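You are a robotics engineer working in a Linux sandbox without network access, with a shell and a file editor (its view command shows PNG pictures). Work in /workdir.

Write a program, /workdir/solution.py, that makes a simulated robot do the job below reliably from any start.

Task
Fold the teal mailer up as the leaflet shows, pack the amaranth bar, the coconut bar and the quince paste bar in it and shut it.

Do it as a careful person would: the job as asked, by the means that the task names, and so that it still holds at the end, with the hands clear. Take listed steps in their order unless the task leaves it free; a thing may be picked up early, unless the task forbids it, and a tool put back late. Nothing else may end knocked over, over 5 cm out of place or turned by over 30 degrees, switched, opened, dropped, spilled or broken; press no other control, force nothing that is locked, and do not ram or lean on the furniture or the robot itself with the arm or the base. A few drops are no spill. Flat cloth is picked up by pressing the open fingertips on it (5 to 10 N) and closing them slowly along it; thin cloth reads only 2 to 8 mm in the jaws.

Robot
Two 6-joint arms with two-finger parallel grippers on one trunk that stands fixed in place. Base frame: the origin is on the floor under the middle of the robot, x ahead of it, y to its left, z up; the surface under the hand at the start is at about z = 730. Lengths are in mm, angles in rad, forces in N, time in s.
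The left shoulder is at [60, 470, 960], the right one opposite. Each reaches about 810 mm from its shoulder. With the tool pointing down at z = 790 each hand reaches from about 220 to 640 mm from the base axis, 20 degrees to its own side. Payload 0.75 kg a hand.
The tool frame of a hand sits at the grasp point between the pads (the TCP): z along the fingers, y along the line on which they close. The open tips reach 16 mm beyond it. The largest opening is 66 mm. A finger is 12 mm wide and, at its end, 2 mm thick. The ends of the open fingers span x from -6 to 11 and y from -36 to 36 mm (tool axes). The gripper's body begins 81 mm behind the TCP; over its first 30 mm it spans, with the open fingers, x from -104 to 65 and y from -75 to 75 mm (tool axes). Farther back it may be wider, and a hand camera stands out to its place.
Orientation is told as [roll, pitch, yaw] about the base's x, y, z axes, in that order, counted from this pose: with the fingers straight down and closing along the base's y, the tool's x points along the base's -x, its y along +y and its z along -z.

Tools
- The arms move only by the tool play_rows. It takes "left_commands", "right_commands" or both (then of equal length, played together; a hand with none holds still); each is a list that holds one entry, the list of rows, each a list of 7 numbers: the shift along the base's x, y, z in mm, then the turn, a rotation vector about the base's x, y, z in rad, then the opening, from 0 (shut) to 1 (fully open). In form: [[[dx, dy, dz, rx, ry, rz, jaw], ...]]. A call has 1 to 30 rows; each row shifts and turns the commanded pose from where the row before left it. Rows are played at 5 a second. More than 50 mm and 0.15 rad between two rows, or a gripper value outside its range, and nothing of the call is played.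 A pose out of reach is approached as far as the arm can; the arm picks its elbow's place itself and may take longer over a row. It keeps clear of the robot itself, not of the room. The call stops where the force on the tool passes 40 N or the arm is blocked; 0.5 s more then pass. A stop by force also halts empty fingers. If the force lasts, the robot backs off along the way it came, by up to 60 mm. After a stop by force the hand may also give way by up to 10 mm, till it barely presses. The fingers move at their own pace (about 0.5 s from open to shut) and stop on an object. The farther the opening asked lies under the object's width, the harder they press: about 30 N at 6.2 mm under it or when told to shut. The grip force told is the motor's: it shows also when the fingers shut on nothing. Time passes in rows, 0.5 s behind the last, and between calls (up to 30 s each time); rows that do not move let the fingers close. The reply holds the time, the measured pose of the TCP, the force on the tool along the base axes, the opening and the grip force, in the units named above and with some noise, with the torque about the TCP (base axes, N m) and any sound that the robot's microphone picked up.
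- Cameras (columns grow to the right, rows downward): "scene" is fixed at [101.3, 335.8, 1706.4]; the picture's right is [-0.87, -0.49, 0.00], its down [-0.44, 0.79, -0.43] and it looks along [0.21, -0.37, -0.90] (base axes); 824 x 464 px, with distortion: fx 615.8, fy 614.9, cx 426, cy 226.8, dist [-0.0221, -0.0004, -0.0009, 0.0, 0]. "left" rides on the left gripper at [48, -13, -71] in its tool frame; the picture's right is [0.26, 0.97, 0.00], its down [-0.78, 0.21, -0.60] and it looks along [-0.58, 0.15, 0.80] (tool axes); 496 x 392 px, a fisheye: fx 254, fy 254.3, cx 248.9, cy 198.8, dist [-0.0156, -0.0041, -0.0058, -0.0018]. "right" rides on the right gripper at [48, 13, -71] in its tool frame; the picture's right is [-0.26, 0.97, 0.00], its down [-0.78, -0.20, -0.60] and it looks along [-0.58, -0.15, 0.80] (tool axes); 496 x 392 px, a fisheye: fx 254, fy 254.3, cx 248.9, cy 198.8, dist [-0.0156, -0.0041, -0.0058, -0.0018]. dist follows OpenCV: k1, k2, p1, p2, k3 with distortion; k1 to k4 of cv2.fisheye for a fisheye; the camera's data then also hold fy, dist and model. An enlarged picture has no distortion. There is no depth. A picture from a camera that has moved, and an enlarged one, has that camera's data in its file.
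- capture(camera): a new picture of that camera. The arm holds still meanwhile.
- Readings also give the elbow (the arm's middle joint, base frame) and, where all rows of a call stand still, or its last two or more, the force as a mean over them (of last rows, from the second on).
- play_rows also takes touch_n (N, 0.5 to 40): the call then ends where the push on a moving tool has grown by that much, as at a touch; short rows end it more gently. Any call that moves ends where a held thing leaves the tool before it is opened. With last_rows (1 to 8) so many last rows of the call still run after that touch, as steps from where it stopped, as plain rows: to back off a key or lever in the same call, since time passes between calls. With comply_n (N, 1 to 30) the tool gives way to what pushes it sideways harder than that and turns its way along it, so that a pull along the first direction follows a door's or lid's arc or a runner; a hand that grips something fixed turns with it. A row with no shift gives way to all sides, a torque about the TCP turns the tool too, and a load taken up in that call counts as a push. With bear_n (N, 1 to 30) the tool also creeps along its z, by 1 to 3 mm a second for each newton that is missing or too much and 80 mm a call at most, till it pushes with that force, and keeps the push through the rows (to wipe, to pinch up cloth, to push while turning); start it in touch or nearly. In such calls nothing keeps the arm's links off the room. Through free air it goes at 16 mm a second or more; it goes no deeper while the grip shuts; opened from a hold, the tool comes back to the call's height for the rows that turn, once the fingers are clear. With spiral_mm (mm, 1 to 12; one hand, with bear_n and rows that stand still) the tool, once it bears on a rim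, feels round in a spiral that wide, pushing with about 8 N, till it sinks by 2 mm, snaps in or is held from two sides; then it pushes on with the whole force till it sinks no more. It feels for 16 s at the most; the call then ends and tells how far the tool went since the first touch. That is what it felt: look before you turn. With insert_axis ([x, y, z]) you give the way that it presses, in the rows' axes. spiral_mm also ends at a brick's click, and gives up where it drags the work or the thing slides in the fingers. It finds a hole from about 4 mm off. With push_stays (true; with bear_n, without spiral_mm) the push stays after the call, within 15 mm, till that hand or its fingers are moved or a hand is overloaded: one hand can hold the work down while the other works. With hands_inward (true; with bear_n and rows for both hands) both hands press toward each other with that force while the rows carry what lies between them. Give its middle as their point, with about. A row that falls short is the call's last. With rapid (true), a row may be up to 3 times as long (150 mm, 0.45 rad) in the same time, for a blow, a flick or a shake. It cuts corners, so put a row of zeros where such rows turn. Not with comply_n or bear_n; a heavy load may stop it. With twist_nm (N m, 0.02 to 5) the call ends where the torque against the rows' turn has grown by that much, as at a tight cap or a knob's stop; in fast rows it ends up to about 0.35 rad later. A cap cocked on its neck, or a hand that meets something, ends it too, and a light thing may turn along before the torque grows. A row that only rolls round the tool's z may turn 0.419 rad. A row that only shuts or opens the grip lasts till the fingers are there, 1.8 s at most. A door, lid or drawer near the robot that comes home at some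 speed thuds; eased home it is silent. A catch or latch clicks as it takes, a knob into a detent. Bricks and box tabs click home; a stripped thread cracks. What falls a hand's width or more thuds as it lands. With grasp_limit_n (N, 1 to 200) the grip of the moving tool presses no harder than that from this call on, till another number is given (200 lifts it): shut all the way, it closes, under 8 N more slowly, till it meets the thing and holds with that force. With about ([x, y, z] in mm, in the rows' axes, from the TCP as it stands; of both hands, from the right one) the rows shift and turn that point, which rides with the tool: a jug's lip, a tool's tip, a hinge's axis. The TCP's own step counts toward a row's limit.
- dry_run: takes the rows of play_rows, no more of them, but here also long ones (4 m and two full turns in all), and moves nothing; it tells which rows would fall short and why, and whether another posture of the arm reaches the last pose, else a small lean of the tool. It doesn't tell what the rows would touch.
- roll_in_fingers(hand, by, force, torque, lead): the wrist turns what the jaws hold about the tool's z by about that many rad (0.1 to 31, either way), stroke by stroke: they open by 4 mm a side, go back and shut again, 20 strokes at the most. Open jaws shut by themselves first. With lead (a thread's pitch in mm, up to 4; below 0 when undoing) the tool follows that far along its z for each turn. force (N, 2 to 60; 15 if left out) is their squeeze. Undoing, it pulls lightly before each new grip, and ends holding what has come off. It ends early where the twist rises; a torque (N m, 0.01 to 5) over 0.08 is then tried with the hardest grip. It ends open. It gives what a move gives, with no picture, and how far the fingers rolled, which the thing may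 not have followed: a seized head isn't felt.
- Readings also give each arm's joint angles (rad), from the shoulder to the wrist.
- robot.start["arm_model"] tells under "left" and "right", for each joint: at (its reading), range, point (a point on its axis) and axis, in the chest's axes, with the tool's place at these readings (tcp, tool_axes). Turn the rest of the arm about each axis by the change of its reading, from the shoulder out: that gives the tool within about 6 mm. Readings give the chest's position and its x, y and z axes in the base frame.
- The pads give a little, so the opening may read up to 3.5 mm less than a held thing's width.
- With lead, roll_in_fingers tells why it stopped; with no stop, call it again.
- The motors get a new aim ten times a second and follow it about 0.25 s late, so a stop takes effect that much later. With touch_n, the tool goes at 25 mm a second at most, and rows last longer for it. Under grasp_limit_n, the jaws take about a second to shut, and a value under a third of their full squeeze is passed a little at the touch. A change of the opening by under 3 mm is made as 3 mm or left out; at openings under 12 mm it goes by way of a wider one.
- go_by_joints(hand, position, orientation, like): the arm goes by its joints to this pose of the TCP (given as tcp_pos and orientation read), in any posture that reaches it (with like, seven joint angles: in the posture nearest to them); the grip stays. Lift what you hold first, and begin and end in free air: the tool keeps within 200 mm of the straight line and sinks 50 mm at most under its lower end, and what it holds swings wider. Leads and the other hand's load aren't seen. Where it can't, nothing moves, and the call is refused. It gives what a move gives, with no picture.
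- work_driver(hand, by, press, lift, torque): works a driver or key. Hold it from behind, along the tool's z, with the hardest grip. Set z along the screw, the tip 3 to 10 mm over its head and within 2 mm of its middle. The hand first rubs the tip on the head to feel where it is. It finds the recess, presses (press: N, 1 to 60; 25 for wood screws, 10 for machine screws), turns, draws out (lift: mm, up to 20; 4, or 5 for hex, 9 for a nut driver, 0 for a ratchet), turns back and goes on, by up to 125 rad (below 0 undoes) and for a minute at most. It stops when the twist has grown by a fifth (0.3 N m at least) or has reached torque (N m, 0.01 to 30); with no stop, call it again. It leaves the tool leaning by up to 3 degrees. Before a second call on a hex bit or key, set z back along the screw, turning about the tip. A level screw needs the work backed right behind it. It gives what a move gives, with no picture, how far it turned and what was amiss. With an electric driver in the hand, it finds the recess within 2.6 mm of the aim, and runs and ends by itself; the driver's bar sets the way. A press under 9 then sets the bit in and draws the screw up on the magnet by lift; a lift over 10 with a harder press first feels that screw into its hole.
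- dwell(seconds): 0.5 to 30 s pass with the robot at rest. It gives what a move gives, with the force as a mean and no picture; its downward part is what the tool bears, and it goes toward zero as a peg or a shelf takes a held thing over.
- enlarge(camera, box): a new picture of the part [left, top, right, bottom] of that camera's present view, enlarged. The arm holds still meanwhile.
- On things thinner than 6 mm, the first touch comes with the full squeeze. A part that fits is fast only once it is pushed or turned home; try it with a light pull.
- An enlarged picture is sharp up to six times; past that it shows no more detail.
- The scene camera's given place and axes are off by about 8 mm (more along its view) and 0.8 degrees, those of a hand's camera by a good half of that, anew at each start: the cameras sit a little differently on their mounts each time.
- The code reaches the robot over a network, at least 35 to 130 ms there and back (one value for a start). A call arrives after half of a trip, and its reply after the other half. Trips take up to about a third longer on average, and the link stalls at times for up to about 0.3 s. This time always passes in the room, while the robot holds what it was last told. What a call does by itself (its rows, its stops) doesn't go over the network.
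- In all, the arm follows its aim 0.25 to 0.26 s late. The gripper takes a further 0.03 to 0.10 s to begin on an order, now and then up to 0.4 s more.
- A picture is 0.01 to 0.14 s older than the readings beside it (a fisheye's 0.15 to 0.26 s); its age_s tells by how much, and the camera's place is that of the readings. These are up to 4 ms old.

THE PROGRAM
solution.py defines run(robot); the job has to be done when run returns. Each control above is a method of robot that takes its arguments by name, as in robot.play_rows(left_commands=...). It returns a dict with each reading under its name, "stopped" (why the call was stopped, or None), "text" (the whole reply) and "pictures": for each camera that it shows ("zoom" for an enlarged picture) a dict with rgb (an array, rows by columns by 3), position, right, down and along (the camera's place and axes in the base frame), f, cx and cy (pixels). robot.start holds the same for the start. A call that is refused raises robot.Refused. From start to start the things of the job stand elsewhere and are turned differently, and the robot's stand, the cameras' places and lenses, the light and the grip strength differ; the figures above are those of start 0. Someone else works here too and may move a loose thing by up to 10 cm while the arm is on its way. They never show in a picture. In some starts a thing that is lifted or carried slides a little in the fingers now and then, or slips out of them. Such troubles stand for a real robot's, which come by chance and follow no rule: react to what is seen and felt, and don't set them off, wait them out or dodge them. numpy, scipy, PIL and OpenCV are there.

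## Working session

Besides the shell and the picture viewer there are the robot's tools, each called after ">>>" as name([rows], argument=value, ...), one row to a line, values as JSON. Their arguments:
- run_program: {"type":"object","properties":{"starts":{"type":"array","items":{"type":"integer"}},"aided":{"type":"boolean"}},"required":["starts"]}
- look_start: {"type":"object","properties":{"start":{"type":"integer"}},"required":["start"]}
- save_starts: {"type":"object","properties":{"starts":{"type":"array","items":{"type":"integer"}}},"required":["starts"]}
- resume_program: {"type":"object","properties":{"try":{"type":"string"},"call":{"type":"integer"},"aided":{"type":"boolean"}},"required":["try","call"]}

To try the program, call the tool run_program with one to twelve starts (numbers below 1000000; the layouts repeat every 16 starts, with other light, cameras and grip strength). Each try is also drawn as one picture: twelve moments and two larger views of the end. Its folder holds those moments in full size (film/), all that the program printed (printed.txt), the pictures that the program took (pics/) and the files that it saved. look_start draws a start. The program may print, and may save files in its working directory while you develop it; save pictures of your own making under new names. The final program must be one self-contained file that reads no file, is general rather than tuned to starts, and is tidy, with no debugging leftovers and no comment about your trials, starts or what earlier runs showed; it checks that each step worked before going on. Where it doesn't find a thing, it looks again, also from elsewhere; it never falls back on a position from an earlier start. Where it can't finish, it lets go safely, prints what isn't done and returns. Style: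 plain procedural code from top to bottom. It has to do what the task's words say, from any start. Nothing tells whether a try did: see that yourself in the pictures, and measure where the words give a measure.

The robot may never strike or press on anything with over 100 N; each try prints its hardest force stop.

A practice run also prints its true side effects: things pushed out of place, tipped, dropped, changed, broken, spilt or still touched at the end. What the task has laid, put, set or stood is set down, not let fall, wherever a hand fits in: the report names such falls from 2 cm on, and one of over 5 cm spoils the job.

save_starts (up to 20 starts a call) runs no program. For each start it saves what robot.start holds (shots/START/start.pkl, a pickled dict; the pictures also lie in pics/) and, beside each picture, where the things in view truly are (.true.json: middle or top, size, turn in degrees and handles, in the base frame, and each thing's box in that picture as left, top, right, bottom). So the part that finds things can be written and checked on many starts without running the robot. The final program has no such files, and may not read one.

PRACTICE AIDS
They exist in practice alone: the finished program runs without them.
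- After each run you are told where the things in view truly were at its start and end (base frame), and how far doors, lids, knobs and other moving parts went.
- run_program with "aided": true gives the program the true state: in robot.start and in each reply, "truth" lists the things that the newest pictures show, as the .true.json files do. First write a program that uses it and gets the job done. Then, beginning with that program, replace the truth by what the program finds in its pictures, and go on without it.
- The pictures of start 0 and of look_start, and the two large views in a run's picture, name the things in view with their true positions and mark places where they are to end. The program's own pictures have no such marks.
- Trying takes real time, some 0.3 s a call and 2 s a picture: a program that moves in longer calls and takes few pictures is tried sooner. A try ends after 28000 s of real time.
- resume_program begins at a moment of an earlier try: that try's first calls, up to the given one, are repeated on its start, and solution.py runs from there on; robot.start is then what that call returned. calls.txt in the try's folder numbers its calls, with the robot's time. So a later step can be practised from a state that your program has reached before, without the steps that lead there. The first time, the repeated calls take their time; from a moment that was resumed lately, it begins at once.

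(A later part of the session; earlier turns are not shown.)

```bash
cd /workdir; cat src/h_lid.py; sed -n 215,291p src/g_sides.py; cat src/e_drag.py
```

```text
# ---------------------------------------------------------------- the lid

def fold_wing(hand):
    """Push a wing round with the shut fingers, which turn along with it."""
    hold_front(OTHER[hand], LID_PLACE)
    name = hand + ' wing'

    def pose(angle, give=0, gap=0):
        toward = np.interp(angle, [20, 130], [30, -16])
        turn = tool(hand, 64, toward, 88 + toward)
        return touching(name, own(hand, 110, 148), {name: angle, 'lid': box.angles['lid'] + give}, turn, gap), turn

    for _ in range(3):
        tip, turn = pose(0, 0, 10)
        travel(hand, at(*own(hand, 220, 40, 150)), turn, 0)
        travel(hand, tip - 40 * turn[:, 2], turn)
        measure(hand, 'lid', -18, 18, 3)
        place_tip(hand, *pose(0, 0, 10), tries=1)
        stops = ((0, 0), (20, 8), (45, 10), (70, 7), (90, 3), (115, -2), (140, -6), (158, -8))
        play({hand: [row for stop in stops for row in rows_to(hand, *pose(*stop), step=9)]})
        shot(hand, 'bent')  #D
        wait(15)
        move(hand, *[pose(angle, -4, 3)[0] for angle in (135, 110, 85)], step=12)
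        draw_back(hand, 70)
        box.angles[name] = 95
        if measure(hand, name, 0, 100, 5) > 85:
            return stand_by(hand)
    raise Amiss(f'the {name} does not stay folded')


def open_lid():
    """Bend the lid back by a wing's edge, so that a hand fits into the box."""
    hold_front(RIGHT, LID_PLACE)
    turn = tool(LEFT, 64, 0, 88)

    def against(lid, gap=0):
        return on_panel('left wing', own(LEFT, 131 + gap, 168), {'lid': lid}) + 20 * turn[:, 2]

    travel(LEFT, against(box.angles['lid'], 12) - 90 * turn[:, 2], turn, 0)
    first = measure(LEFT, 'lid', -50, 20, 3)
    place_tip(LEFT, against(first, 12), tries=1)
    move(LEFT, *map(against, np.linspace(first, -88, 9)), step=9)
    shot(LEFT, 'bent')  #D
    wait(5)
    move(LEFT, *[against(lid, 5) for lid in np.linspace(-88, -30, 4)], step=12)
    draw_back(LEFT, 90)
    box.angles['lid'] = -45
    if measure(LEFT, 'lid', -70, 20, 3) > -36:
        raise Amiss('the lid does not stay open')
    stand_by(LEFT)
    hold_front(RIGHT, PACK_PLACE)
    let_go_front()
    stand_aside(RIGHT)


def tip_lid():
    """Push the wide open lid forward till it stays leaning over the box."""
    turn, first = tool(RIGHT, 64, 15, -75), box.angles['lid'] - 10

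    def against(lid, gap=0):
        return touching('lid', (40, 185, 0), {'lid': lid}, turn, gap)

    travel(RIGHT, against(first, 8) - 110 * turn[:, 2], turn, 0)
    look(RIGHT)
    place_tip(RIGHT, against(first, 8), tries=1)
    move(RIGHT, *map(against, np.linspace(first, 74, 9)), step=10)
    shot(RIGHT, 'tipped')  #D
    shot(LEFT, 'holding', ['left top'])  #D
    move(RIGHT, *[against(lid, 4) for lid in (52, 30)], step=12)
    draw_back(RIGHT, 80)
    box.angles['lid'] = 29
    if measure(RIGHT, 'lid', -10, 45, 3) < 14:
        raise Amiss('the lid does not stay forward')


def astride_lid(lid, tuck, wider=0):
    """The pose with one finger's end on the lid and the other's on the tuck flap."""
    angles = {'lid': lid, 'tuck': tuck}
    back, front = (on_panel(name, (10, y, -HALF_CARD), angles) for name, y in (('lid', 176), ('tuck', 235)))
    span = (back - front) @ box.turn
    width, slope = np.linalg.norm(span) + wider, np.degrees(np.arctan2(span[2], span[1]))
    turn = tool(RIGHT, np.interp(lid, [30, 70], [28, 6]), 0, 0, (slope, -90))
    return back + turn[:, 1] * width / 2, turn, min(width / OPENING, 1)


def on_lid(lid):
    """The pose with one finger's end on the lid and the other well outside the front wall."""
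    turn = tool(RIGHT, 6, 0, 0, (9, -90))
    return on_panel('lid', (10, 176, -HALF_CARD), {'lid': lid}) + turn[:, 1] * 29, turn, 58 / OPENING


def closing_poses():
    """From just over the lid as it stands: bend the tuck flap in, lead it behind the front wall, press the lid down."""
    lid, tuck = box.angles['lid'], box.angles['tuck']
    if lid > 64:
        return [on_lid(angle) for angle in (lid - 6, 82, 90)]
    stops = [*np.linspace((lid, tuck), (46, 119), 4)[1:], (55, 119), (63, 119), (70, 116)]
    return [astride_lid(lid, tuck, 8), *[astride_lid(*stop) for stop in stops], *map(on_lid, (75, 83, 90))]


def shut_lid():
    """Lead the lid down between the open fingers and keep it down till its crease has eased."""
    if not lies_at(PACK_PLACE, 16, 6):
        hold_front(RIGHT, PACK_PLACE)
        let_go_front()
    press_wall(LEFT, 55, 16, [{'lid': lid} for lid in range(-50, 91, 5)])
    shot(LEFT, 'holding', ['left top'])  #D
    if box.angles['lid'] < 14:
        tip_lid()
    tip, turn, jaw = closing_poses()[0]
    travel(RIGHT, at(130, 10, 200), turn, jaw)
    travel(RIGHT, tip - 15 * turn[:, 2] + 38 * UP, turn)
    if measure(RIGHT, 'lid', 0, 90, 3) < 10:
        raise Amiss('the lid does not lean over the box')
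    if in_box(tip_pose(LEFT)[0])[2] < 59:
        raise Amiss('the left fingers have slipped off the wall')
    (first, *poses), ahead = closing_poses(), np.zeros(3)
    place_tip(RIGHT, *first, tries=1)
    box.angles.update(lid=42, tuck=76)          # as they spring back, should the lid not go down
    for tip, turn, jaw in poses:
        move(RIGHT, tip + ahead, turn=turn, jaw=jaw, step=5)
        lag = tip - tip_pose(RIGHT)[0]
        shot(RIGHT, f'lid, lag {np.round(lag @ box.turn)}', ['lid', 'tuck'])  #D
        if lag[2] < -7:
            raise Amiss('something is in the way of the lid')
        ahead = np.clip(ahead + .6 * lag, -5, 5)
    move(RIGHT, push=-8 * UP)
    shot(RIGHT, 'down')  #D
    shot(LEFT, 'holding', ['left top'])  #D
    leave_wall(LEFT)
    shot(LEFT, 'left', ['left top'])  #D
    wait(30)
    move(RIGHT, push=np.zeros(3))
    lift(RIGHT, 28, 6)
    draw_back(RIGHT, 70)
    look(RIGHT, [{'lid': lid, 'tuck': 90 if lid > 64 else 76} for lid in range(30, 94, 3)])
    if box.angles['lid'] < 84:
        raise Amiss('the lid does not stay shut')
    stand_aside()
            set_jaw(hand, 0, grasp_limit_n=grip)
            move(hand, push=box.turn @ own(hand, outward, 0, -down))
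            wait(seconds)
            shot(hand, 'pinch', [hand + ' top'])  #D
    move(hand, push=np.zeros(3))
    set_jaw(hand, .4)
    box.angles.update(latched(hand) if world.clicks > clicks else rolled(hand, 50, 110))
    anchor(hand)
    move(hand, at(*own(hand, 80, -32, 75)), at(*own(hand, 110, -40, 120)), step=14)


def roll_side(hand):
    """Roll a side in; if its wall stands but no click was heard, press it home from above."""
    hold_front(OTHER[hand], SIDE_PLACES[hand])
    clicks = world.clicks
    for tries_left in (2, 1, 0):
        if wall_stands(hand) and world.clicks == clicks:
            press_wall(hand, 40, 18)
            shot(hand, 'pressed', [hand + ' top'])  #D
            leave_wall(hand)
            wall_stands(hand)
        if box.angles[hand + ' outer'] > 80:
            break
        if not tries_left:
            raise Amiss(f'the {hand} wall has sprung open')
        roll_in(hand)
    box.angles.update({**latched(hand), hand + ' front ear': 90, hand + ' back ear': 90, 'front': 88, 'back': 88})
    box.locked.update(name for name in box.angles if name.startswith(hand))
    if OTHER[hand] + ' outer' in box.locked:
        box.angles.update(front=89, back=89.5)
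        box.locked.update(('front', 'back'))
    stand_by(hand)


def lean_lid():
    """Push the lid back a little by the tuck flap's edge: its wing overhangs the way of the side wall."""
    hold_front(RIGHT, SIDE_PLACES[LEFT])
    turn = tool(LEFT, 25, 0, 30)

    def against(lid, gap=0):
        return on_panel('tuck', (-38, 265 + gap, 0), {'lid': lid}) + 14 * turn[:, 2]

    travel(LEFT, at(-150, -35, 160), turn, 0)
    first = measure(LEFT, 'lid', -20, 20, 2)
    if first > -1:
        place_tip(LEFT, against(first, 14), tries=1)
        move(LEFT, *map(against, np.linspace(first, -25, 4)), step=9)
        shot(LEFT, 'bent')  #D
        move(LEFT, against(0, 10), at(-150, -35, 160), step=14)
        box.angles['lid'] = -4
        if measure(LEFT, 'lid', -20, 20, 2) > 3:
            raise Amiss('the lid does not stay back')


def press_wall(hand, lean, force, choices=()):
    """Press the open fingers, leant outward, on the top of this hand's side wall: edge-on, so as not to catch in it.

    The top slopes outward, so the push leans inward. Fingers that still slide down its outside are set farther in."""
    turn, push = tool(hand, lean, 0, 180), force * box.turn @ own(hand, -.2, 0, -1)
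    travel(hand, at(*own(hand, 175, -20, 130)), turn, .7)
    for x in (80, 78, 76):
        travel(hand, at(*own(hand, 120, 4, 105)), turn)
        look(hand, choices)
        tip = at(*own(hand, x, 4, 60.5)) - toe(turn, 0)
        place_tip(hand, tip + 7 * UP)
        shot(hand, 'over')  #D
        play({hand: rows_to(hand, tip, step=6) + rows_to(hand, push=push)})
        if tip_pose(hand)[0][2] > tip[2] - 4:
            return
        shot(hand, 'SLID OFF')  #D
        leave_wall(hand)
    raise Amiss(f'the {hand} wall does not bear the fingers')


def leave_wall(hand):
    move(hand, push=np.zeros(3))
    move(hand, at(*own(hand, 92, 4, 80)), at(*own(hand, 150, -10, 125)), step=12)

# ---------------------------------------------------------------- moving the mailer on the table

FACING = -np.pi / 2                             # the lid points away from the robot
PLATFORM = 262.                                 # nearer than this the hands meet the robot's platform
# Where the mailer has to lie for the hands to reach it: x, y and yaw.
TUCK_PLACE = np.array([287, -60, FACING])
FRONT_PLACE = np.array([394, -58, FACING])
EAR_PLACE = np.array([368, -52, FACING])
SIDE_PLACES = {LEFT: np.array([372, -64, FACING + .04]), RIGHT: np.array([376, 42, FACING - .05])}
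LID_PLACE = np.array([376, 38, FACING])
PACK_PLACE = np.array([375, -42, FACING])
# Where a fingertip may press to slide it: on the flat sides, and on the wholly flat blank.
SIDE_SPOTS = [(-178, 30), (178, 30), (-113, 30), (113, 30)]
FLAT_SPOTS = [(-178, 0), (178, 0), (-113, 0), (113, 0), (-100, 80), (100, 80),
              (0, 236), (0, 160), (-50, -82), (50, -82), (0, 0)]


def in_easy_reach(hand, tip, turn, wrist_bend=0):
    try:
        joints = joints_for(hand, tip, turn)
    except Amiss:
        return False
    return joints[1] < SHOULDER_STOP - .05 and joints[4] > wrist_bend


def is_clear(parts, tip, turn, obstacles):
    """Whether these parts of a hand at this pose hold none of the obstacles' points."""
    near = (obstacles - tip) @ turn + TIP
    return not any(((near > low) & (near < high)).all(1).any() for low, high in parts)


def pressing_turn(hand, tips):
    """An outward lean at which the hand reaches all these places with a bent wrist and passes the bars, or None."""
    for lean in (18, 12, 6, 24, 30, 36):
        turn = leaning(lean, 100 * SIDE[hand], 180 - 40 * SIDE[hand])
        if (all(tip[0] > PLATFORM + 15 and in_easy_reach(hand, tip, turn, .36) for tip in tips[[0, len(tips) // 2, -1]])
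                and all(is_clear(HAND_BODY, tip, turn, world.bar_points) for tip in tips)):
            return turn
    return None


def drag_plan(centre, angle, spots):
    """For each hand a spot to press, its way and the hand's turn, to slide the mailer to a new place."""
    parts = np.linspace(0, 1, int(max(np.linalg.norm(centre - box.centre) / 9, abs(angle) / .05)) + 2)
    ways = [np.array([box.centre + (centre - box.centre) * part + about_z(angle * part) @ box.turn @ [*spot, 0]
                      for part in parts]) for spot in spots]
    usable = {hand: [(way, turn) for way in ways for turn in [pressing_turn(hand, way)] if turn is not None]
              for hand in SIDE}
    pairs = [(np.linalg.norm(a[0][0] - b[0][0]), {LEFT: a, RIGHT: b}) for a in usable[LEFT] for b in usable[RIGHT]
             if (a[0] - b[0])[:, 1].min() > 110 and np.linalg.norm(a[0][0] - b[0][0]) > 175]
    return max(pairs, key=lambda pair: pair[0])[1] if pairs else None


def drag(plan):
    """Press the fingertips on their spots and lead them along their ways."""
    travel_both({hand: (way[0] + 45 * UP, turn, 0) for hand, (way, turn) in plan.items()})
    play({hand: rows_to(hand, way[0] + 3 * UP, step=12) + rows_to(hand, push=-4 * UP)
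          for hand, (way, _) in plan.items()})
    rows = {}
    for hand, (way, _) in plan.items():
        arms[hand].offset = arms[hand].offset + (way[0][2] - tip_pose(hand)[0][2]) * UP
        steps = np.diff(way, axis=0)
        pulls = 6 * steps / (np.linalg.norm(steps, axis=1)[:, None] + 2 / len(steps))
        rows[hand] = rows_to(hand, way[0], push=-12 * UP, step=40) + [
            row for tip, pull in zip(way[1:], pulls) for row in rows_to(hand, tip, push=pull - 12 * UP, step=40)]
    play(rows)
    for hand, (way, _) in plan.items(): note('   drag', hand[0], 'way', np.round(way[-1] - way[0])[:2], 'lag', np.round(tip_pose(hand)[0] - way[-1]), 'F', np.round(world.reply[hand + '_ft_force']), 'spot', np.round(in_box(way[0])[:2]))  #D
    play({hand: rows_to(hand, push=np.zeros(3)) + rows_to(hand, way[-1] + 60 * UP, step=20)
          for hand, (way, _) in plan.items()})
    for hand in SIDE:
        arms[hand].offset = np.zeros(3)


def off_place(place):
    """The shift and the turn that bring the mailer to this place."""
    return np.append(place[:2] - box.centre[:2], 0), (place[2] - heading(box.turn) + np.pi) % (2 * np.pi) - np.pi


def lies_at(place, near, square):
    shift, angle = off_place(place)
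    return np.linalg.norm(shift) < near and abs(angle) < np.radians(square)


def slide_to(place, spots):
    """Unless it lies there, slide the mailer to this place with a fingertip of each hand on it."""
    if lies_at(place, 12, 4):
        return
    for _ in range(8):
        shift, angle = off_place(place)
        for turned, shifted in ((1, 1.06), (.5, .5), (.33, .33), (.2, .5), (.3, 0), (0, .5), (.15, 0)):
            centre = box.centre + shifted * shift - [0, 18 * (abs(angle) > .5), 0]      # turning, it keeps off the bars
            plan = drag_plan(centre, turned * angle, spots) if abs(turned * angle) < 1 else None
            if plan:
                break
        else:
            raise Amiss('the mailer lies where the hands can not slide it')
        drag(plan)
        box.centre, box.turn = centre, about_z(turned * angle) @ box.turn
        stand_aside()
        find_again(130, 30)
        tell(f'dragged {turned} {shifted}')  #D
        if lies_at(place, 9, 3):
            return
    raise Amiss('the mailer does not slide to the working place')
```

```bash
cd /workdir; cat dev/sec.sh dev/lg.sh; grep -n "AMISS\|END\|FAILED" runs/090_start214/log.txt | tail -20; sed -n '/third bar/,$p' runs/090_start214/log.txt | cut -c1-220 | head -80
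```

```text
# usage: sec.sh RUN start fromSTEP toSTEP [maxlines]
sed -n "/^STEP $3 /,/^STEP $4 /p" /workdir/runs/$1_start$2/log.txt | grep -v CHECK | sed 's/  */ /g; s/\[ /[/g; s/ | err $//; s/; the commanded pose is now the measured one//' | cut -c1-190 | head -${5:-40}
# usage: lg.sh RUN [start] [grep pattern]
r=${1:-$(ls /workdir/runs | tail -1 | cut -c1-3)}
for d in $(ls -d /workdir/runs/${r}_start${2:-*}); do echo "## $(basename $d)"; grep -v "^CHECK" $d/log.txt | grep -E "${3:-.}" | sed 's/  */ /g; s/\[ /[/g; s/ | err $//' | cut -c1-200; done; date
7:[32 t=51] AMISS make room on the table | the coconut bar has been moved | at ['clear_work_zone', 'move_bar', 'take_bar']
183:[468 t=1008] AMISS pack the third bar | a move was cut short (out of reach) | at ['pack_bar', 'take_next_bar', 'take_bar']
190:[492 t=1051] AMISS pack the third bar | a move was cut short (out of reach) | at ['pack_bar', 'take_next_bar', 'take_bar']
198:[518 t=1097] AMISS pack the third bar | a move was cut short (out of reach) | at ['pack_bar', 'lift', 'move']
200:[521 t=1100] AMISS pack the third bar | a move was cut short (out of reach) | at ['clear_hands', 'move', 'play']
202:[524 t=1102] AMISS pack the third bar | a move was cut short (out of reach) | at ['clear_hands', 'move', 'play']
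203:FAILED 21
206:[525 t=1103] AMISS shut the lid | a move was cut short (stopped in row 2 (left hand): the force on the tool passed its limit at 42 N (the readings are from after the stop); the command | at ['shut_lid', 'press_wall', 'travel']
STEP 21 pack the third bar
[456 t=992]  look l 119 0.99 [1 1 0] (375,-36,-90,t0)  | err 
[463 t=1002]  saw coc [244. 232.  -5.] 75 1.24 true [241, 235, 738] -104 t0
[465 t=1004]   close look coc 1.0 gap 13
[466 t=1006]   beside [ 3. -1.  4.]
  TEXT 468 left hand out of reach, approached as far as the arm can: row 1 (row 1: the arm would meet the robot's body; short by 10.0 mm and 0.017 rad)
[468 t=1008] AMISS pack the third bar | a move was cut short (out of reach) | at ['pack_bar', 'take_next_bar', 'take_bar']
[477 t=1025] found again lid=-44 Lwing=93 Rwing=95 est (380,-40,-90) (375,-36,-90,t0) 
[480 t=1034]  look l 129 0.96 [0 0 0] (375,-36,-90,t0)  | err 
[487 t=1044]  saw coc [245. 232.  -5.] 75 1.23 true [241, 235, 738] -104 t0
[489 t=1047]   close look coc 1.0 gap 13
[490 t=1048]   beside [ 2. -1.  4.]
  TEXT 492 left hand out of reach, approached as far as the arm can: row 1 (row 1: the arm would meet the robot's body; short by 7.0 mm and 0.017 rad)
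[492 t=1051] AMISS pack the third bar | a move was cut short (out of reach) | at ['pack_bar', 'take_next_bar', 'take_bar']
[500 t=1066] found again lid=-44 Lwing=93 Rwing=95 est (380,-40,-90) (375,-36,-90,t0) 
[503 t=1076]  look l 130 0.97 [0 0 1] (375,-36,-90,t0)  | err 
[510 t=1086]  saw coc [245. 232.  -5.] 75 1.24 true [241, 235, 738] -104 t0
[512 t=1089]   close look coc 1.0 gap 13
[513 t=1090]   beside [-0.  0.  4.]
[517 t=1096]   coc gripped true [242, 235, 738] -104 t0 tip [244. 229. 736.] w 31.5 g 8.4 (375,-36,-90,t0) 
  TEXT 518 left hand out of reach, approached as far as the arm can: row 1 (row 1: the arm would meet the robot's body; short by 13.0 mm and 0.0 rad)
[518 t=1097] AMISS pack the third bar | a move was cut short (out of reach) | at ['pack_bar', 'lift', 'move']
  TEXT 521 left hand out of reach, approached as far as the arm can: row 1 (row 1: the arm would meet the robot's body; short by 12.0 mm and 0.0 rad)
[521 t=1100] AMISS pack the third bar | a move was cut short (out of reach) | at ['clear_hands', 'move', 'play']
  TEXT 524 left hand out of reach, approached as far as the arm can: row 1 (row 1: the arm would meet the robot's body; short by 12.0 mm and 0.0 rad)
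[524 t=1102] AMISS pack the third bar | a move was cut short (out of reach) | at ['clear_hands', 'move', 'play']
FAILED 21
STEP 22 shut the lid
  TEXT 525 stopped in row 2 (left hand): the force on the tool passed its limit at 42 N (the readings are from after the stop); the commanded pose is now the measured one
[525 t=1103] AMISS shut the lid | a move was cut short (stopped in row 2 (left hand): the force on the tool passed its limit at 42 N (the readings are from after the stop); the command | at ['shut_lid', 'press_wall', 'tr
HALTED
```

```bash
cd /workdir; sed -n 1,32p runs/090_start214/log.txt | cut -c1-200; sed -n '464,469p;512,519p' runs/090_start214/calls.txt | cut -c1-700; ls runs/090_start214 | head -30
```

```text
STEP 0 find the mailer
survey moved px 0.02
CHECKPOINT s1 after call 24 clock 35.8
STEP 1 make room on the table
[30 t=48]  saw coc [315. 213.  -1.] 80 1.35 true [308, 216, 738] -100 t0
[32 t=51]   close look coc 0.0 gap 13
[32 t=51] AMISS make room on the table | the coconut bar has been moved | at ['clear_work_zone', 'move_bar', 'take_bar']
CHECKPOINT s2 after call 45 clock 72.1
STEP 2 crease the tuck flap
   drag l way [ 2. 13.] lag [-3.  5. -0.] F [ 0. -4.  6.] spot [-178.    0.]
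   drag r way [-114.   -7.] lag [-4. -5. -0.] F [7. 2. 4.] spot [178.  -0.]
[54 t=85] dragged 1 1.06 est (302,-59,-84) (297,-55,-84,t0) 
   drag l way [ 4. -0.] lag [-1. -0. -0.] F [-6.  2. 14.] spot [-178.    0.]
   drag r way [-35.  -2.] lag [-3. -5. -0.] F [7. 2. 7.] spot [178.  -0.]
[63 t=97] dragged 1 1.06 est (291,-63,-88) (287,-59,-88,t0) 
[65 t=100]  look l 86 0.85 [0 1 0] (287,-59,-88,t0)  | err 
[69 t=107]  look r 113 0.98 [ 2 -1  0] (286,-58,-88,t0)  | err 
[74 t=116]   prising tuck=34 (281,-54,-91,t0) tip [ 29 215  35] miss [10 -2 -7] F [-4 19  1] w 66.0
[75 t=117]   prised tuck=11 (281,-54,-91,t0) tip [ 19 232  42] miss [ 0 -1  0] F [ 5 -9  2] w 65.7
[77 t=118]  look r 91 0.91 [-6  7  0] (281,-54,-91,t0)  | err 
[83 t=128]   bent tuck=141 (281,-54,-91,t0) tip [ 41 146  34] miss [ 2 -2 -2] F [-3  8 -1] w 66.0
[87 t=132]  look r 84 0.95 [0 1 0] (281,-54,-91,t0) tuck=75 | err 
CHECKPOINT s3 after call 88 clock 134.7
STEP 3 lift the lid off the table
[90 t=136]  look l 69 0.83 [0 2 0] (279,-52,-91,t0)  | err 
[94 t=142]  look r 160 0.94 [ 3 -1  0] (279,-51,-91,t0)  | err 
[99 t=152]   prising back=28 lid=13 (276,-50,-92,t0) tip [ 30 144 105] miss [ 4 -3 -4] F [-3  9 -2] w 66.0
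[100 t=153]   prised back=16 lid=5 (276,-50,-92,t0) tip [ 27 164 108] miss [1 0 0] F [ 4 -6  1] w 66.0
[102 t=154]  look r 175 0.96 [-1  3  1] (276,-50,-92,t0) back=7 lid=0 | err 
[104 t=161]   bent back=69 lid=10 (276,-50,-92,t0) tip [ 27  57 148] miss [ 1  0 -1] F [-5  7 -2] w 66.0
[107 t=164]  look r 157 0.92 [-3  0  0] (276,-50,-92,t0) back=34 lid=2 | err tuck=-15
CHECKPOINT s4 after call 109 clock 170.1
464 1004.3 s play_rows
465 1004.7 s capture
466 1005.7 s play_rows
467 1007.7 s play_rows
468 1008.5 s play_rows
469 1009.3 s go_by_joints
512 1089.1 s capture
513 1090.2 s play_rows
514 1092.1 s play_rows
515 1092.9 s play_rows
516 1093.7 s play_rows
517 1096.5 s play_rows
518 1097.3 s play_rows
519 1098.1 s go_by_joints
calls.txt
film
film.png
log.txt
pics
printed.txt
rec.pkl
s1.pkl
s10.pkl
s11.pkl
s12.pkl
s13.pkl
s14.pkl
s15.pkl
s16.pkl
s17.pkl
s18.pkl
s19.pkl
s2.pkl
s20.pkl
s21.pkl
s3.pkl
s4.pkl
s5.pkl
s6.pkl
s7.pkl
s8.pkl
s9.pkl
solution.py
```

```bash
cd /workdir; grep -h "out of reach" runs/0[6-9]*/log.txt | grep TEXT | sed 's/TEXT [0-9]* //' | cut -c1-200 | sort | uniq -c | sort -rn | head -40; grep -l "out of reach" runs/0[7-9]*/log.txt runs/0[7-9]*/printed.txt 2>/dev/null
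```

```text
      2   left hand out of reach, approached as far as the arm can: row 1 (row 1: the arm would meet the robot's body; short by 12.0 mm and 0.0 rad)
      2   left hand out of reach, approached as far as the arm can: row 1 (row 1: the arm can't take that pose from this posture; short by 0.0 mm and 0.052 rad)
      1   left hand out of reach, approached as far as the arm can: row 1 (row 1: the arm would meet the robot's body; short by 7.0 mm and 0.017 rad)
      1   left hand out of reach, approached as far as the arm can: row 1 (row 1: the arm would meet the robot's body; short by 13.0 mm and 0.0 rad)
      1   left hand out of reach, approached as far as the arm can: row 1 (row 1: the arm would meet the robot's body; short by 10.0 mm and 0.017 rad)
runs/072_start88/log.txt
runs/074_start100/log.txt
runs/074_start35/log.txt
runs/074_start36/log.txt
runs/074_start37/log.txt
runs/074_start39/log.txt
runs/074_start41/log.txt
runs/074_start45/log.txt
runs/074_start46/log.txt
runs/074_start64/log.txt
runs/081_start170/log.txt
runs/081_start43/log.txt
runs/086_start202/log.txt
runs/090_start214/log.txt
runs/090_start218/log.txt
runs/072_start88/printed.txt
runs/074_start100/printed.txt
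runs/074_start35/printed.txt
runs/074_start36/printed.txt
runs/074_start37/printed.txt
runs/074_start39/printed.txt
runs/074_start41/printed.txt
runs/074_start45/printed.txt
runs/074_start46/printed.txt
runs/074_start64/printed.txt
runs/081_start170/printed.txt
runs/081_start43/printed.txt
runs/083_start202/printed.txt
runs/086_start202/printed.txt
runs/090_start214/printed.txt
runs/090_start218/printed.txt
```

```bash
cd /workdir; cat dev/dry.py | head -60; cat dev/harness.py; cat dev/mk.sh; cat dev/g7.py; cat dev/g6.py
```

```text
# offline walk through solution.py: reach, joint ranges and clearances (panels as in box.angles)
import os,sys,io,re
_d='/tmp/dry_start'+os.environ.get('S','15'); os.makedirs(_d,exist_ok=True); os.chdir(_d)
exec(open('/workdir/solution.py').read())
_s=open('/workdir/dev/pl.py').read(); _g={'np':np,'SIDE':SIDE}
exec(_s[_s.index('def boxes'):_s.index('def _pp')],_g); exec(_s[_s.index('def hand_pts'):_s.index('def tcp')],_g)
_s=open('/workdir/dev/pl2.py').read(); _g.update(PANELS=PANELS,inside=inside,panel_frames=panel_frames); exec(_s[_s.index('def _pp():'):_s.index('def T(')],_g)
ROWS=[]; _row=row_to
def row_to(hand,joints,jaw,push):
    ROWS.append((hand,joints,jaw)); return _row(hand,joints,jaw,push)
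def read_joints(h): return arms[h].joints
def read_pose(h): return forward(h,arms[h].joints)
def learn_leads(h): pass
def resync(h): pass
def play(rows,**o):
    P,L=_g['cloud'](box.angles); P=P@box.turn.T+box.centre
    for h in rows:
        R=[r for r in ROWS if r[0]==h]; b=f=(99,''); hh=fl=pl=99
        for _,q,jaw in R:
            tip,T=tip_pose(h,q); p=tip-T@TIP; Q=(P-p)@T; d=_g['body_d'](h,Q)-1.5; i,j=np.unravel_index(d.argmin(),d.shape)
            b=min(b,(round(d.min()),_g['BN'][j]+'/'+_g['NAMES'][L[i]])); d=np.minimum(_g['fing_d'](Q,jaw*66,1),_g['fing_d'](Q,jaw*66,-1))-1.5
            f=min(f,(round(d.min()),_g['NAMES'][L[d.argmin()]])); H=_g['hand_pts'](h,jaw*66)@T.T+p; fl=min(fl,round(H[:-48,2].min()-730)); pl=min(pl,round(np.maximum(H[:,0]-182,H[:,2]-836).min()))
            o2=OTHER[h]; t2,T2=tip_pose(o2,arms[o2].joints); Q=(H-(t2-T2@TIP))@T2; w=arms[o2].jaw*66
            hh=min(hh,round(min(_g['body_d'](o2,Q).min(),_g['fing_d'](Q,w,1).min(),_g['fing_d'](Q,w,-1).min())))
        if not R: continue
        q=np.array([r[1] for r in R]); S=traceback.extract_stack(); who=f'L{S[1].lineno} '+'>'.join(fr.name for fr in S[2:-1] if fr.name not in('travel_both','<listcomp>'))
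        OUT.setdefault((CUR,h,who),[]).append((b,f,hh,fl,pl,q[:,4].min(),q[:,1].max(),np.abs(q[:,[3,5]]).max()))
    ROWS.clear(); return True
def look(h,choices=()):
    if choices and "tuck" in choices[0] and "lid" in choices[0]: box.angles.update(lid=90,tuck=90)
def look_into_box(): travel(LEFT, at(-30, -22, 105), tool(LEFT, 18, 0, 0), 1)
def bar_in(*a): return None,0
def seek_bars(n): return {},[]
def saw_bar(*a): pass
def hand_camera(h): pass
_prise=prise
def prise(hand,creases,*a):
    _prise(hand,creases,*a); box.angles[creases[-1]]=13
def wait(s): pass
def note(*a): pass
def sb(*a): pass
def bar_shot(*a): pass
def checkpoint(n): pass
def shot(h,tag,keys=None):
    if tag=='pinch': world.clicks+=1
    if tag=='plunge': box.angles.update({h+' outer':90,h+' top':90,h+' inner':70})
def set_jaw(h,j,**k):
    arms[h].jaw=j
    if h==LEFT and world.holder!=h and j==0: pass
    elif j==0: world.reply[h+'_width']=2.5
def slide_to(p,spots): box.centre=np.array([*p,731.5]); box.turn=about_z(FACING)
def survey(): pass
def holds_bar(): return True
def clear_work_zone(): pass
BARPOSE={'amaranth bar':np.array([480,130,1.5]),'coconut bar':np.array([440,200,0.]),'quince paste bar':np.array([610,130,2.4])}
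def find_bars():
    travel(LEFT, np.array([440, 220, 990.]), leaning(0, 0, 90), 1); return {k:v for k,v in BARPOSE.items() if k not in world.packed},None
def sight_bar(name,pose,turn): travel(LEFT, grip_point(pose, turn, level_of(name)) - 90 * turn[:, 2], turn, 1); return pose,0
def hand_view(h): return None,None
def fit_bar(*a): return None,1

# ---- dev harness
import builtins, pickle, traceback, copy
np.set_printoptions(precision=1, suppress=True, linewidth=220)
_log = open('log.txt', 'w'); TRUTH = {}; REC = []; LEADLOG = []
def note(*a): builtins.print(*a, file=_log, flush=True)
SHORT = {'back wall': 'back', 'front wall': 'front', 'lid': 'lid', 'tuck flap': 'tuck'}
for _h in SIDE:
    for _c, _d in (('outer wall', 'outer'), ('wall top', 'top'), ('inner wall', 'inner'), ('front ear', 'front ear'), ('back ear', 'back ear'), ('lid wing', 'wing')): SHORT[_h + ' ' + _c] = _h + ' ' + _d
def true_angles(): return {SHORT[k[12:]]: t['now'] for k, t in TRUTH.items() if 'now' in t and k[12:] in SHORT}
class Spy:
    def __init__(s, r, n=0):
        s.r, s.n, s.start, s.Refused = r, n, r.start, r.Refused; s.keep(r.start)
    def keep(s, r):
        for t in r.get('truth') or []: TRUTH[t['name']] = t
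    def __getattr__(s, k):
        def f(**kw):
            s.n += 1; r = getattr(s.r, k)(**kw); s.keep(r)
            if k in ('capture', 'enlarge'):
                cam = kw['camera']
                try: pose = world.scene_camera if cam == 'scene' else hand_camera(cam)
                except Exception: pose = None
                REC.append(dict(n=s.n, kind=k, cam=cam, pose=pose, box=copy.deepcopy(vars(box)), truth=copy.deepcopy(TRUTH), fresh=[t['name'] for t in r.get('truth') or []], tips={h: tip_pose(h) for h in SIDE}, jaws={h: arms[h].jaw for h in SIDE}))
            else:
                for l in r['text'].split('\n'):
                    if 'out of reach' in l or not l.startswith(('left', 'right', 'chest', 'clock', 'stops so')) and l.strip(): note('  TEXT', s.n, l[:200])
            return r
        return f
def short(a): return ' '.join(f"{''.join(w[0] for w in k.split()[:-1]).upper()}{k.split()[-1]}={v:.0f}" for k, v in a.items() if abs(v) > 1.5)
def brief(a): return ' '.join(f"{''.join(w[0] for w in k.split()[:-1]).upper()}{k.split()[-1]}={v:.0f}" for k, v in a.items())
def where():
    m = TRUTH.get('teal mailer'); return f"({m['centre'][0]:.0f},{m['centre'][1]:.0f},{m['yaw']:.0f},t{m['tilt']})" if m else ''
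def changed(keys=()):
    a, told = true_angles(), vars(world).setdefault('told', {}); c = {k: v for k, v in a.items() if abs(v - told.get(k, 0)) > 1.5 or k in keys}; told.update(c); return brief(c)
def stamp(): return f'[{world.robot.n} t={world.reply["clock"]:.0f}]'
def tell(tag=''): note(stamp(), tag, f'est ({box.centre[0]:.0f},{box.centre[1]:.0f},{np.degrees(heading(box.turn)):.0f})', where(), changed())
def looked(hand, fitting, share, moved, angles):
    a = true_angles(); note(stamp(), ' look', hand[0], fitting, round(share, 2), np.round(moved).astype(int), where(), changed(), '| err', brief({k: angles.get(k, 0) - v for k, v in a.items() if abs(angles.get(k, 0) - v) > 5}))
SHOTS = True
def shot(hand, tag, keys=()):
    if SHOTS: time.sleep(.2); world.robot.capture(camera=hand)
    note(stamp(), ' ', tag, changed(keys), where(), 'tip', np.round(in_box(tip_pose(hand)[0])).astype(int), 'miss', np.round((tip_pose(hand)[0] - tip_pose(hand, arms[hand].joints)[0]) @ box.turn).astype(int), 'F', np.round(np.array(world.reply[hand + '_ft_force']) @ box.turn).astype(int), 'w', world.reply[hand + '_width'])
def bar_true(name):
    t = TRUTH.get(name); return f"true {[round(v) for v in t['centre']]} {t['yaw']:.0f} t{t['tilt']}" if t else ''
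def saw_bar(name, seen, mark): note(stamp(), ' saw', name[:3], *([np.round(seen[[0, 1, 3]]), round(np.degrees(seen[2]))] if mark else []), round(mark, 2), bar_true(name))
def bar_shot(name, tag):
    if SHOTS: time.sleep(.2); world.robot.capture(camera=LEFT)
    note(stamp(), ' ', name[:3], tag, bar_true(name), 'tip', np.round(tip_pose(LEFT)[0]), 'w', world.reply['left_width'], 'g', world.reply['left_gripper_force'], where(), changed())
class Halt(Exception): pass
MAXAMISS = 99
def amiss(goal, trouble):
    note(stamp(), 'AMISS', goal, '|', str(trouble)[:150], '| at', [f.name for f in traceback.extract_tb(trouble.__traceback__)][1:4]); world.amisses = vars(world).get('amisses', 0) + 1
    if world.amisses > MAXAMISS: raise Halt()
def checkpoint(name):
    w = {k: v for k, v in vars(world).items() if k not in ('robot', 'reply', 'amisses')}
    pickle.dump(dict(world=w, box=vars(box), arms={h: vars(a) for h, a in arms.items()}, n=world.robot.n, truth=TRUTH), open(name + '.pkl', 'wb')); note('CHECKPOINT', name, 'after call', world.robot.n, 'clock', world.reply['clock'])
def resume(robot, path):
    d = pickle.load(open('/workdir/runs/' + path + '.pkl', 'rb')); TRUTH.update(d['truth'])
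    vars(world).update(d['world']); vars(box).update(d['box'])
    for h in arms: vars(arms[h]).update(d['arms'][h])
    world.robot, world.reply = robot, robot.start; robot.n = d['n']
def steps(first=0, last=99):
    for i, step in list(enumerate(STEPS))[first:last + 1]:
        note('STEP', i, step[0])
        if not attempt(*step): return note('FAILED', i)
        checkpoint(f's{i + 1}')
    note('END', stamp(), where(), short(true_angles()))
def run(robot):
    try: body(Spy(robot))
    except Halt: note('HALTED')
    except Exception: note(traceback.format_exc())
    finally: pickle.dump(REC, open('rec.pkl', 'wb'))
import os
START = int(os.getcwd().split('start')[-1].split('_')[0])
def cheat():
    m = TRUTH['teal mailer']; box.centre = np.array([*m['centre'][:2], box.centre[2]]); box.turn = about_z(np.radians(m['yaw'])); box.angles = {k: v for k, v in true_angles().items() if abs(v) > 1.5}
cd /workdir; cat src/[a-y]_*.py dev/harness.py dev/$1.py > solution.py; python3 -m py_compile solution.py
MAXAMISS = 6
_press_wall, _touch_down, _place_tip = press_wall, touch_down, place_tip
FORCED = [1]
def press_wall(hand, lean, force, choices=()):
    if FORCED:
        FORCED.pop()
        turn = tool(hand, lean, 0, 180)
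        travel(hand, at(*own(hand, 175, -20, 130)), turn, .7)
        travel(hand, at(*own(hand, 120, 4, 105)), turn)
        look(hand, choices)
        for x in (83, 85, 87):
            tip = at(*own(hand, x, 4, 60.5)) - toe(turn, 0)
            place_tip(hand, tip + 7 * UP)
            z = touch_down(hand, tip, force)
            shot(hand, f'forced {x} {z - tip[2]:.1f}')
            if z < tip[2] - 4: break
            leave_wall(hand)
        return
    _press_wall(hand, lean, force, choices)
def body(robot):
    resume(robot, '086_start211/s22')
    box.angles.update(front=89, back=89.5); box.locked.update(('front', 'back'))
    steps(22)
MAXAMISS = 6
def body(robot):
    global SHOTS
    SHOTS = False
    begin(robot)
    steps(0, 21)
    SHOTS = True
    steps(22)
```

View /workdir/runs/090_start214/film.png

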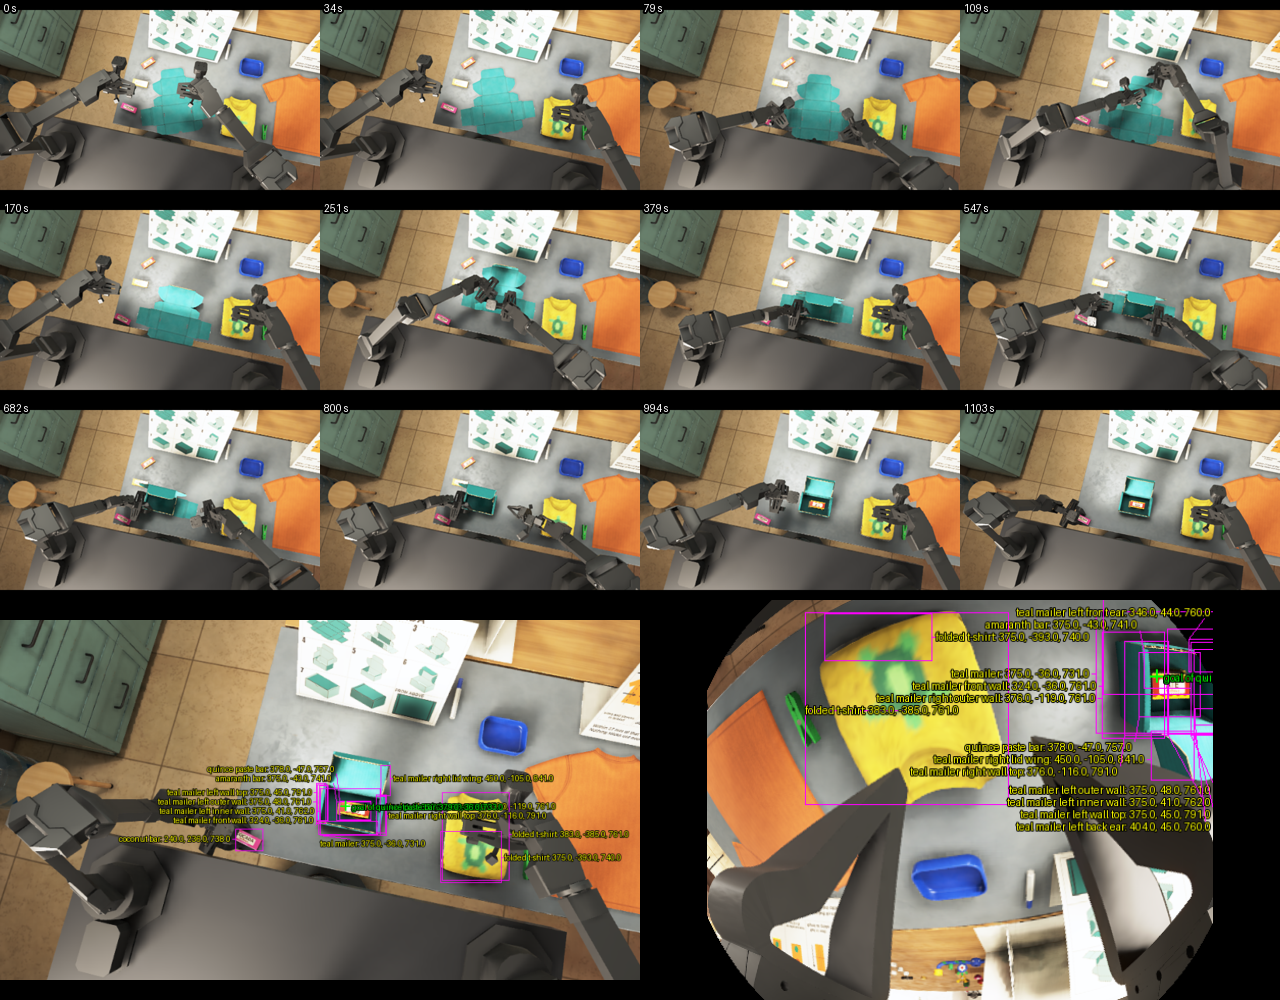

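```bash
cd /workdir; grep -l dry_run dev/*.py runs/*/solution.py | head; grep -h -i "would meet\|falls short\|fall short" runs/0[0-5]*/printed.txt | cut -c1-260 | head -8; sed -n 1,60p src/c_see.py | head -5; grep -n "def begin" -A22 src/*.py | cut -d- -f3- ; grep -n "def toe" -A8 src/*.py | cut -d- -f3-;  grep -n "def stand_aside" -A16 src/*.py | cut -d- -f3-
```

```text
dev/e8.py
dev/h1.py
runs/012_start3/solution.py
runs/065_start15/solution.py

# ---------------------------------------------------------------- pictures

def project(picture, points, camera):
    """Pixels of points, for a camera pose (place, axes) given in the points' frame."""
src/d_track.py:218:def begin(robot):
    world.robot, world.reply = robot, robot.start
    world.clicks = world.misses = 0
    world.holder = world.carried = world.last_taken = None
    world.casts, world.set_on, world.packed = {}, {}, []
    world.bar_points = np.zeros((0, 3))
    world.scene_picture = robot.start['pictures']['scene']
    world.scene_camera = told_camera(world.scene_picture)
    box.centre, box.turn, box.angles = np.array([*TABLE_MIDDLE, TABLE + HALF_CARD]), np.eye(3), {}
    box.rolled_over, box.locked = set(), set()
    for hand, arm in arms.items():
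        arm.errors, arm.offset = np.zeros(12), np.zeros(3)
        arm.extra_leads = np.zeros((2, 6)) + [0, -.0066, .001, .001, -.001, 0]
        arm.jaw, arm.turn, arm.waiting_places = .95, DOWN, places_out_of_view(hand)
        command_outright(hand, joints_for(hand, aside(hand), DOWN))


def find_blank():
    """Find the flat blank in the scene picture; gives that camera's pose in the blank's frame."""
    box.centre = np.array([*TABLE_MIDDLE, box.centre[2]])
    picture, quality = spot_mailer(np.arange(0, 360, 4), 500, 40)
    if quality < .35:
        for arm in arms.values():               # for the next look the arms wait elsewhere
src/f_fold.py:5:def toe(turn, jaw):
    """From between the fingers' ends to the lowest corner of the lower finger."""
    corners = np.array([(x, y * (jaw * OPENING / 2 + .5), 0) for x in (-5, 5) for y in (-1, 1)]) @ turn.T
    weights = np.exp(2 * (corners[:, 2].min() - corners[:, 2]))
    return weights @ corners / weights.sum()


def hold(hand, spot, turn, force):
    """Press the shut fingertips on a flat part of the mailer."""

src/f_fold.py:27:def toe_to_edge(hand, panel, edge, force):
    """Set the lower finger on the table outside an edge and slide it in till it pushes on the edge."""
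    arm, out = arms[hand], box.turn @ np.cross(UP, PANELS[panel].axis)
    reach, foot = toe(arm.turn, arm.jaw), np.array([*on_panel(panel, edge)[:2], table_height()])
    place_tip(hand, foot + 8 * out + 8 * UP - reach)
    arm.offset = arm.offset + (foot[2] - reach[2] - touch_down(hand, foot + 8 * out - reach, 2.5)) * UP
    play({hand: rows_to(hand, push=-6 * UP) + rows_to(hand, foot - reach, push=-2.5 * out - 6 * UP, step=4)
          + rows_to(hand, push=-force * out - 6 * UP)})

src/d_track.py:201:def stand_aside(*hands):
    travel_both({hand: (aside(hand), DOWN, None) for hand in hands or SIDE})


def places_out_of_view(hand):
    """Where a hand can wait for a scene picture, first the places in which its arm hides least of the work."""
    work = np.array([(x, y, TABLE) for x in range(240, 601, 20) for y in range(-260, 161, 20)])

    def hidden_share(tip):
        parts = arm_parts(hand, tip, DOWN, joints_for(hand, tip, DOWN), OPENING)
        free = prepare(dict(world.scene_picture), 'scene', world.scene_camera, parts)['free']
        return np.mean(sample(free, project(world.scene_picture, work, world.scene_camera)[None]) < 9999)

    places = [aside(hand), aside(hand, 410, 470), aside(hand, 370, 640), aside(hand, 280, 740)]
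    return sorted(places, key=lambda tip: max(hidden_share(tip), .15))
```

```bash
cd /workdir; cat dev/h1.py; head -c 2500 runs/065_start15/log.txt; ls runs/065_start15; grep -n "def aside" -A4 src/*.py
```

```text
def body(robot):
    begin(robot); box.centre = np.array([375, -42, 731.5]); first = True
    travel(LEFT, np.array([350, 200, 850.]), leaning(0, 0, 90), 1)
    for yaw in (90, 110, 70, 135, 180):
      for lean, side in ((0, 0), (14, 0), (24, 0), (0, -10), (14, -5), (14, -10), (14, -15), (14, 10)):
        lo, hi = 200, 330
        for _ in range(6):
            x = (lo + hi) / 2; pose = np.array([x, 220, np.radians(yaw)]); turn = bar_turn(pose, lean, side)
            place = grip_point(pose, turn, 0) - turn @ TIP
            r = robot.r.dry_run(left_commands=[[[*map(float, place - arms[LEFT].command[0]), *map(float, turn_of(turn @ arms[LEFT].command[1].T)), .8]]])
            bad = 'short' in r['text'] and 'No row' not in r['text'] and 'none' not in r['text']
            if first or (yaw, lean, side) == (90, 0, 0): note(x, r['text'][:400]); first = False
            lo, hi = (x, hi) if bad else (lo, x)
        mine = next((x for x in range(200, 340) if is_clear(HAND_BODY + OPEN_FINGERS, grip_point(np.array([x, 220, 0]), turn, 0), turn, PLATFORM_POINTS)), 0)
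        note(yaw, lean, side, 'robot', round(hi), 'mine', mine)
265.0 every row is in reach
232.5 left hand would fall short: row 1 (row 1: the arm would meet the robot's body; short by 21.0 mm and 0.0 rad; no clear posture reaches the last pose from here; it does with the tool turned by [0.0, 0.262, 0.0] rad about the base axes)
248.75 left hand would fall short: row 1 (row 1: the arm would meet the robot's body; short by 7.0 mm and 0.0 rad; no clear posture reaches the last pose from here; it does with the tool turned by [0.0, 0.262, 0.0] rad about the base axes)
256.875 every row is in reach
252.8125 every row is in reach
250.78125 left hand would fall short: row 1 (row 1: the arm would meet the robot's body; short by 4.0 mm and 0.0 rad; no clear posture reaches the last pose from here; it does with the tool turned by [0.0, 0.262, 0.0] rad about the base axes)
90 0 0 robot 253 mine 270
90 14 0 robot 253 mine 270
90 24 0 robot 253 mine 270
90 0 -10 robot 224 mine 255
90 14 -5 robot 245 mine 263
90 14 -10 robot 235 mine 256
90 14 -15 robot 220 mine 246
90 14 10 robot 269 mine 288
110 0 0 robot 251 mine 269
110 14 0 robot 259 mine 278
110 24 0 robot 269 mine 287
110 0 -10 robot 230 mine 260
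110 14 -5 robot 251 mine 270
110 14 -10 robot 243 mine 262
110 14 -15 robot 230 mine 253
110 14 10 robot 275 mine 297
70 0 0 robot 255 mine 275
70 14 0 robot 247 mine 265
70 24 0 robot 243 mine 264
70 0 -10 robot 232 mine 259
70 14 -5 robot 239 mine 257
70 14 -10 robot 226 mine 250
70 14 -15 robot 220 mine 234
70 14 10 robot 263 mine 284
135 0 0 robot 239 mine 264
135 14 0 robot 257 mine 280
135 24 0 robot 275 mine 297
135 0 -10 robot 253 mine 271
135 14 -5 robot 263 mine 284
135 14 -10 robot 269 mine 293
135 14 -15 robot 275 mine 303
135 14 10 robot 243 mine 268
180 0 0 robot 239 mine 253
180 14 0 robot 261 mine 279
180 24 0 robot 273 mine 302
180 0 -10 robot 239 mine 253
180 14 -5 robot 261 mine 280
180 14 -10 robot 261 mine 280
180 14 -15 robot 261 mine 282
180 14 10 robot 259 mine 280
calls.txt
film
film.png
log.txt
pics
printed.txt
rec.pkl
solution.py
src/d_track.py:197:def aside(hand, x=350, y=290):
src/d_track.py-198-    return np.array([x, y * SIDE[hand] - 30, 960.])
src/d_track.py-199-
src/d_track.py-200-
src/d_track.py-201-def stand_aside(*hands):
```

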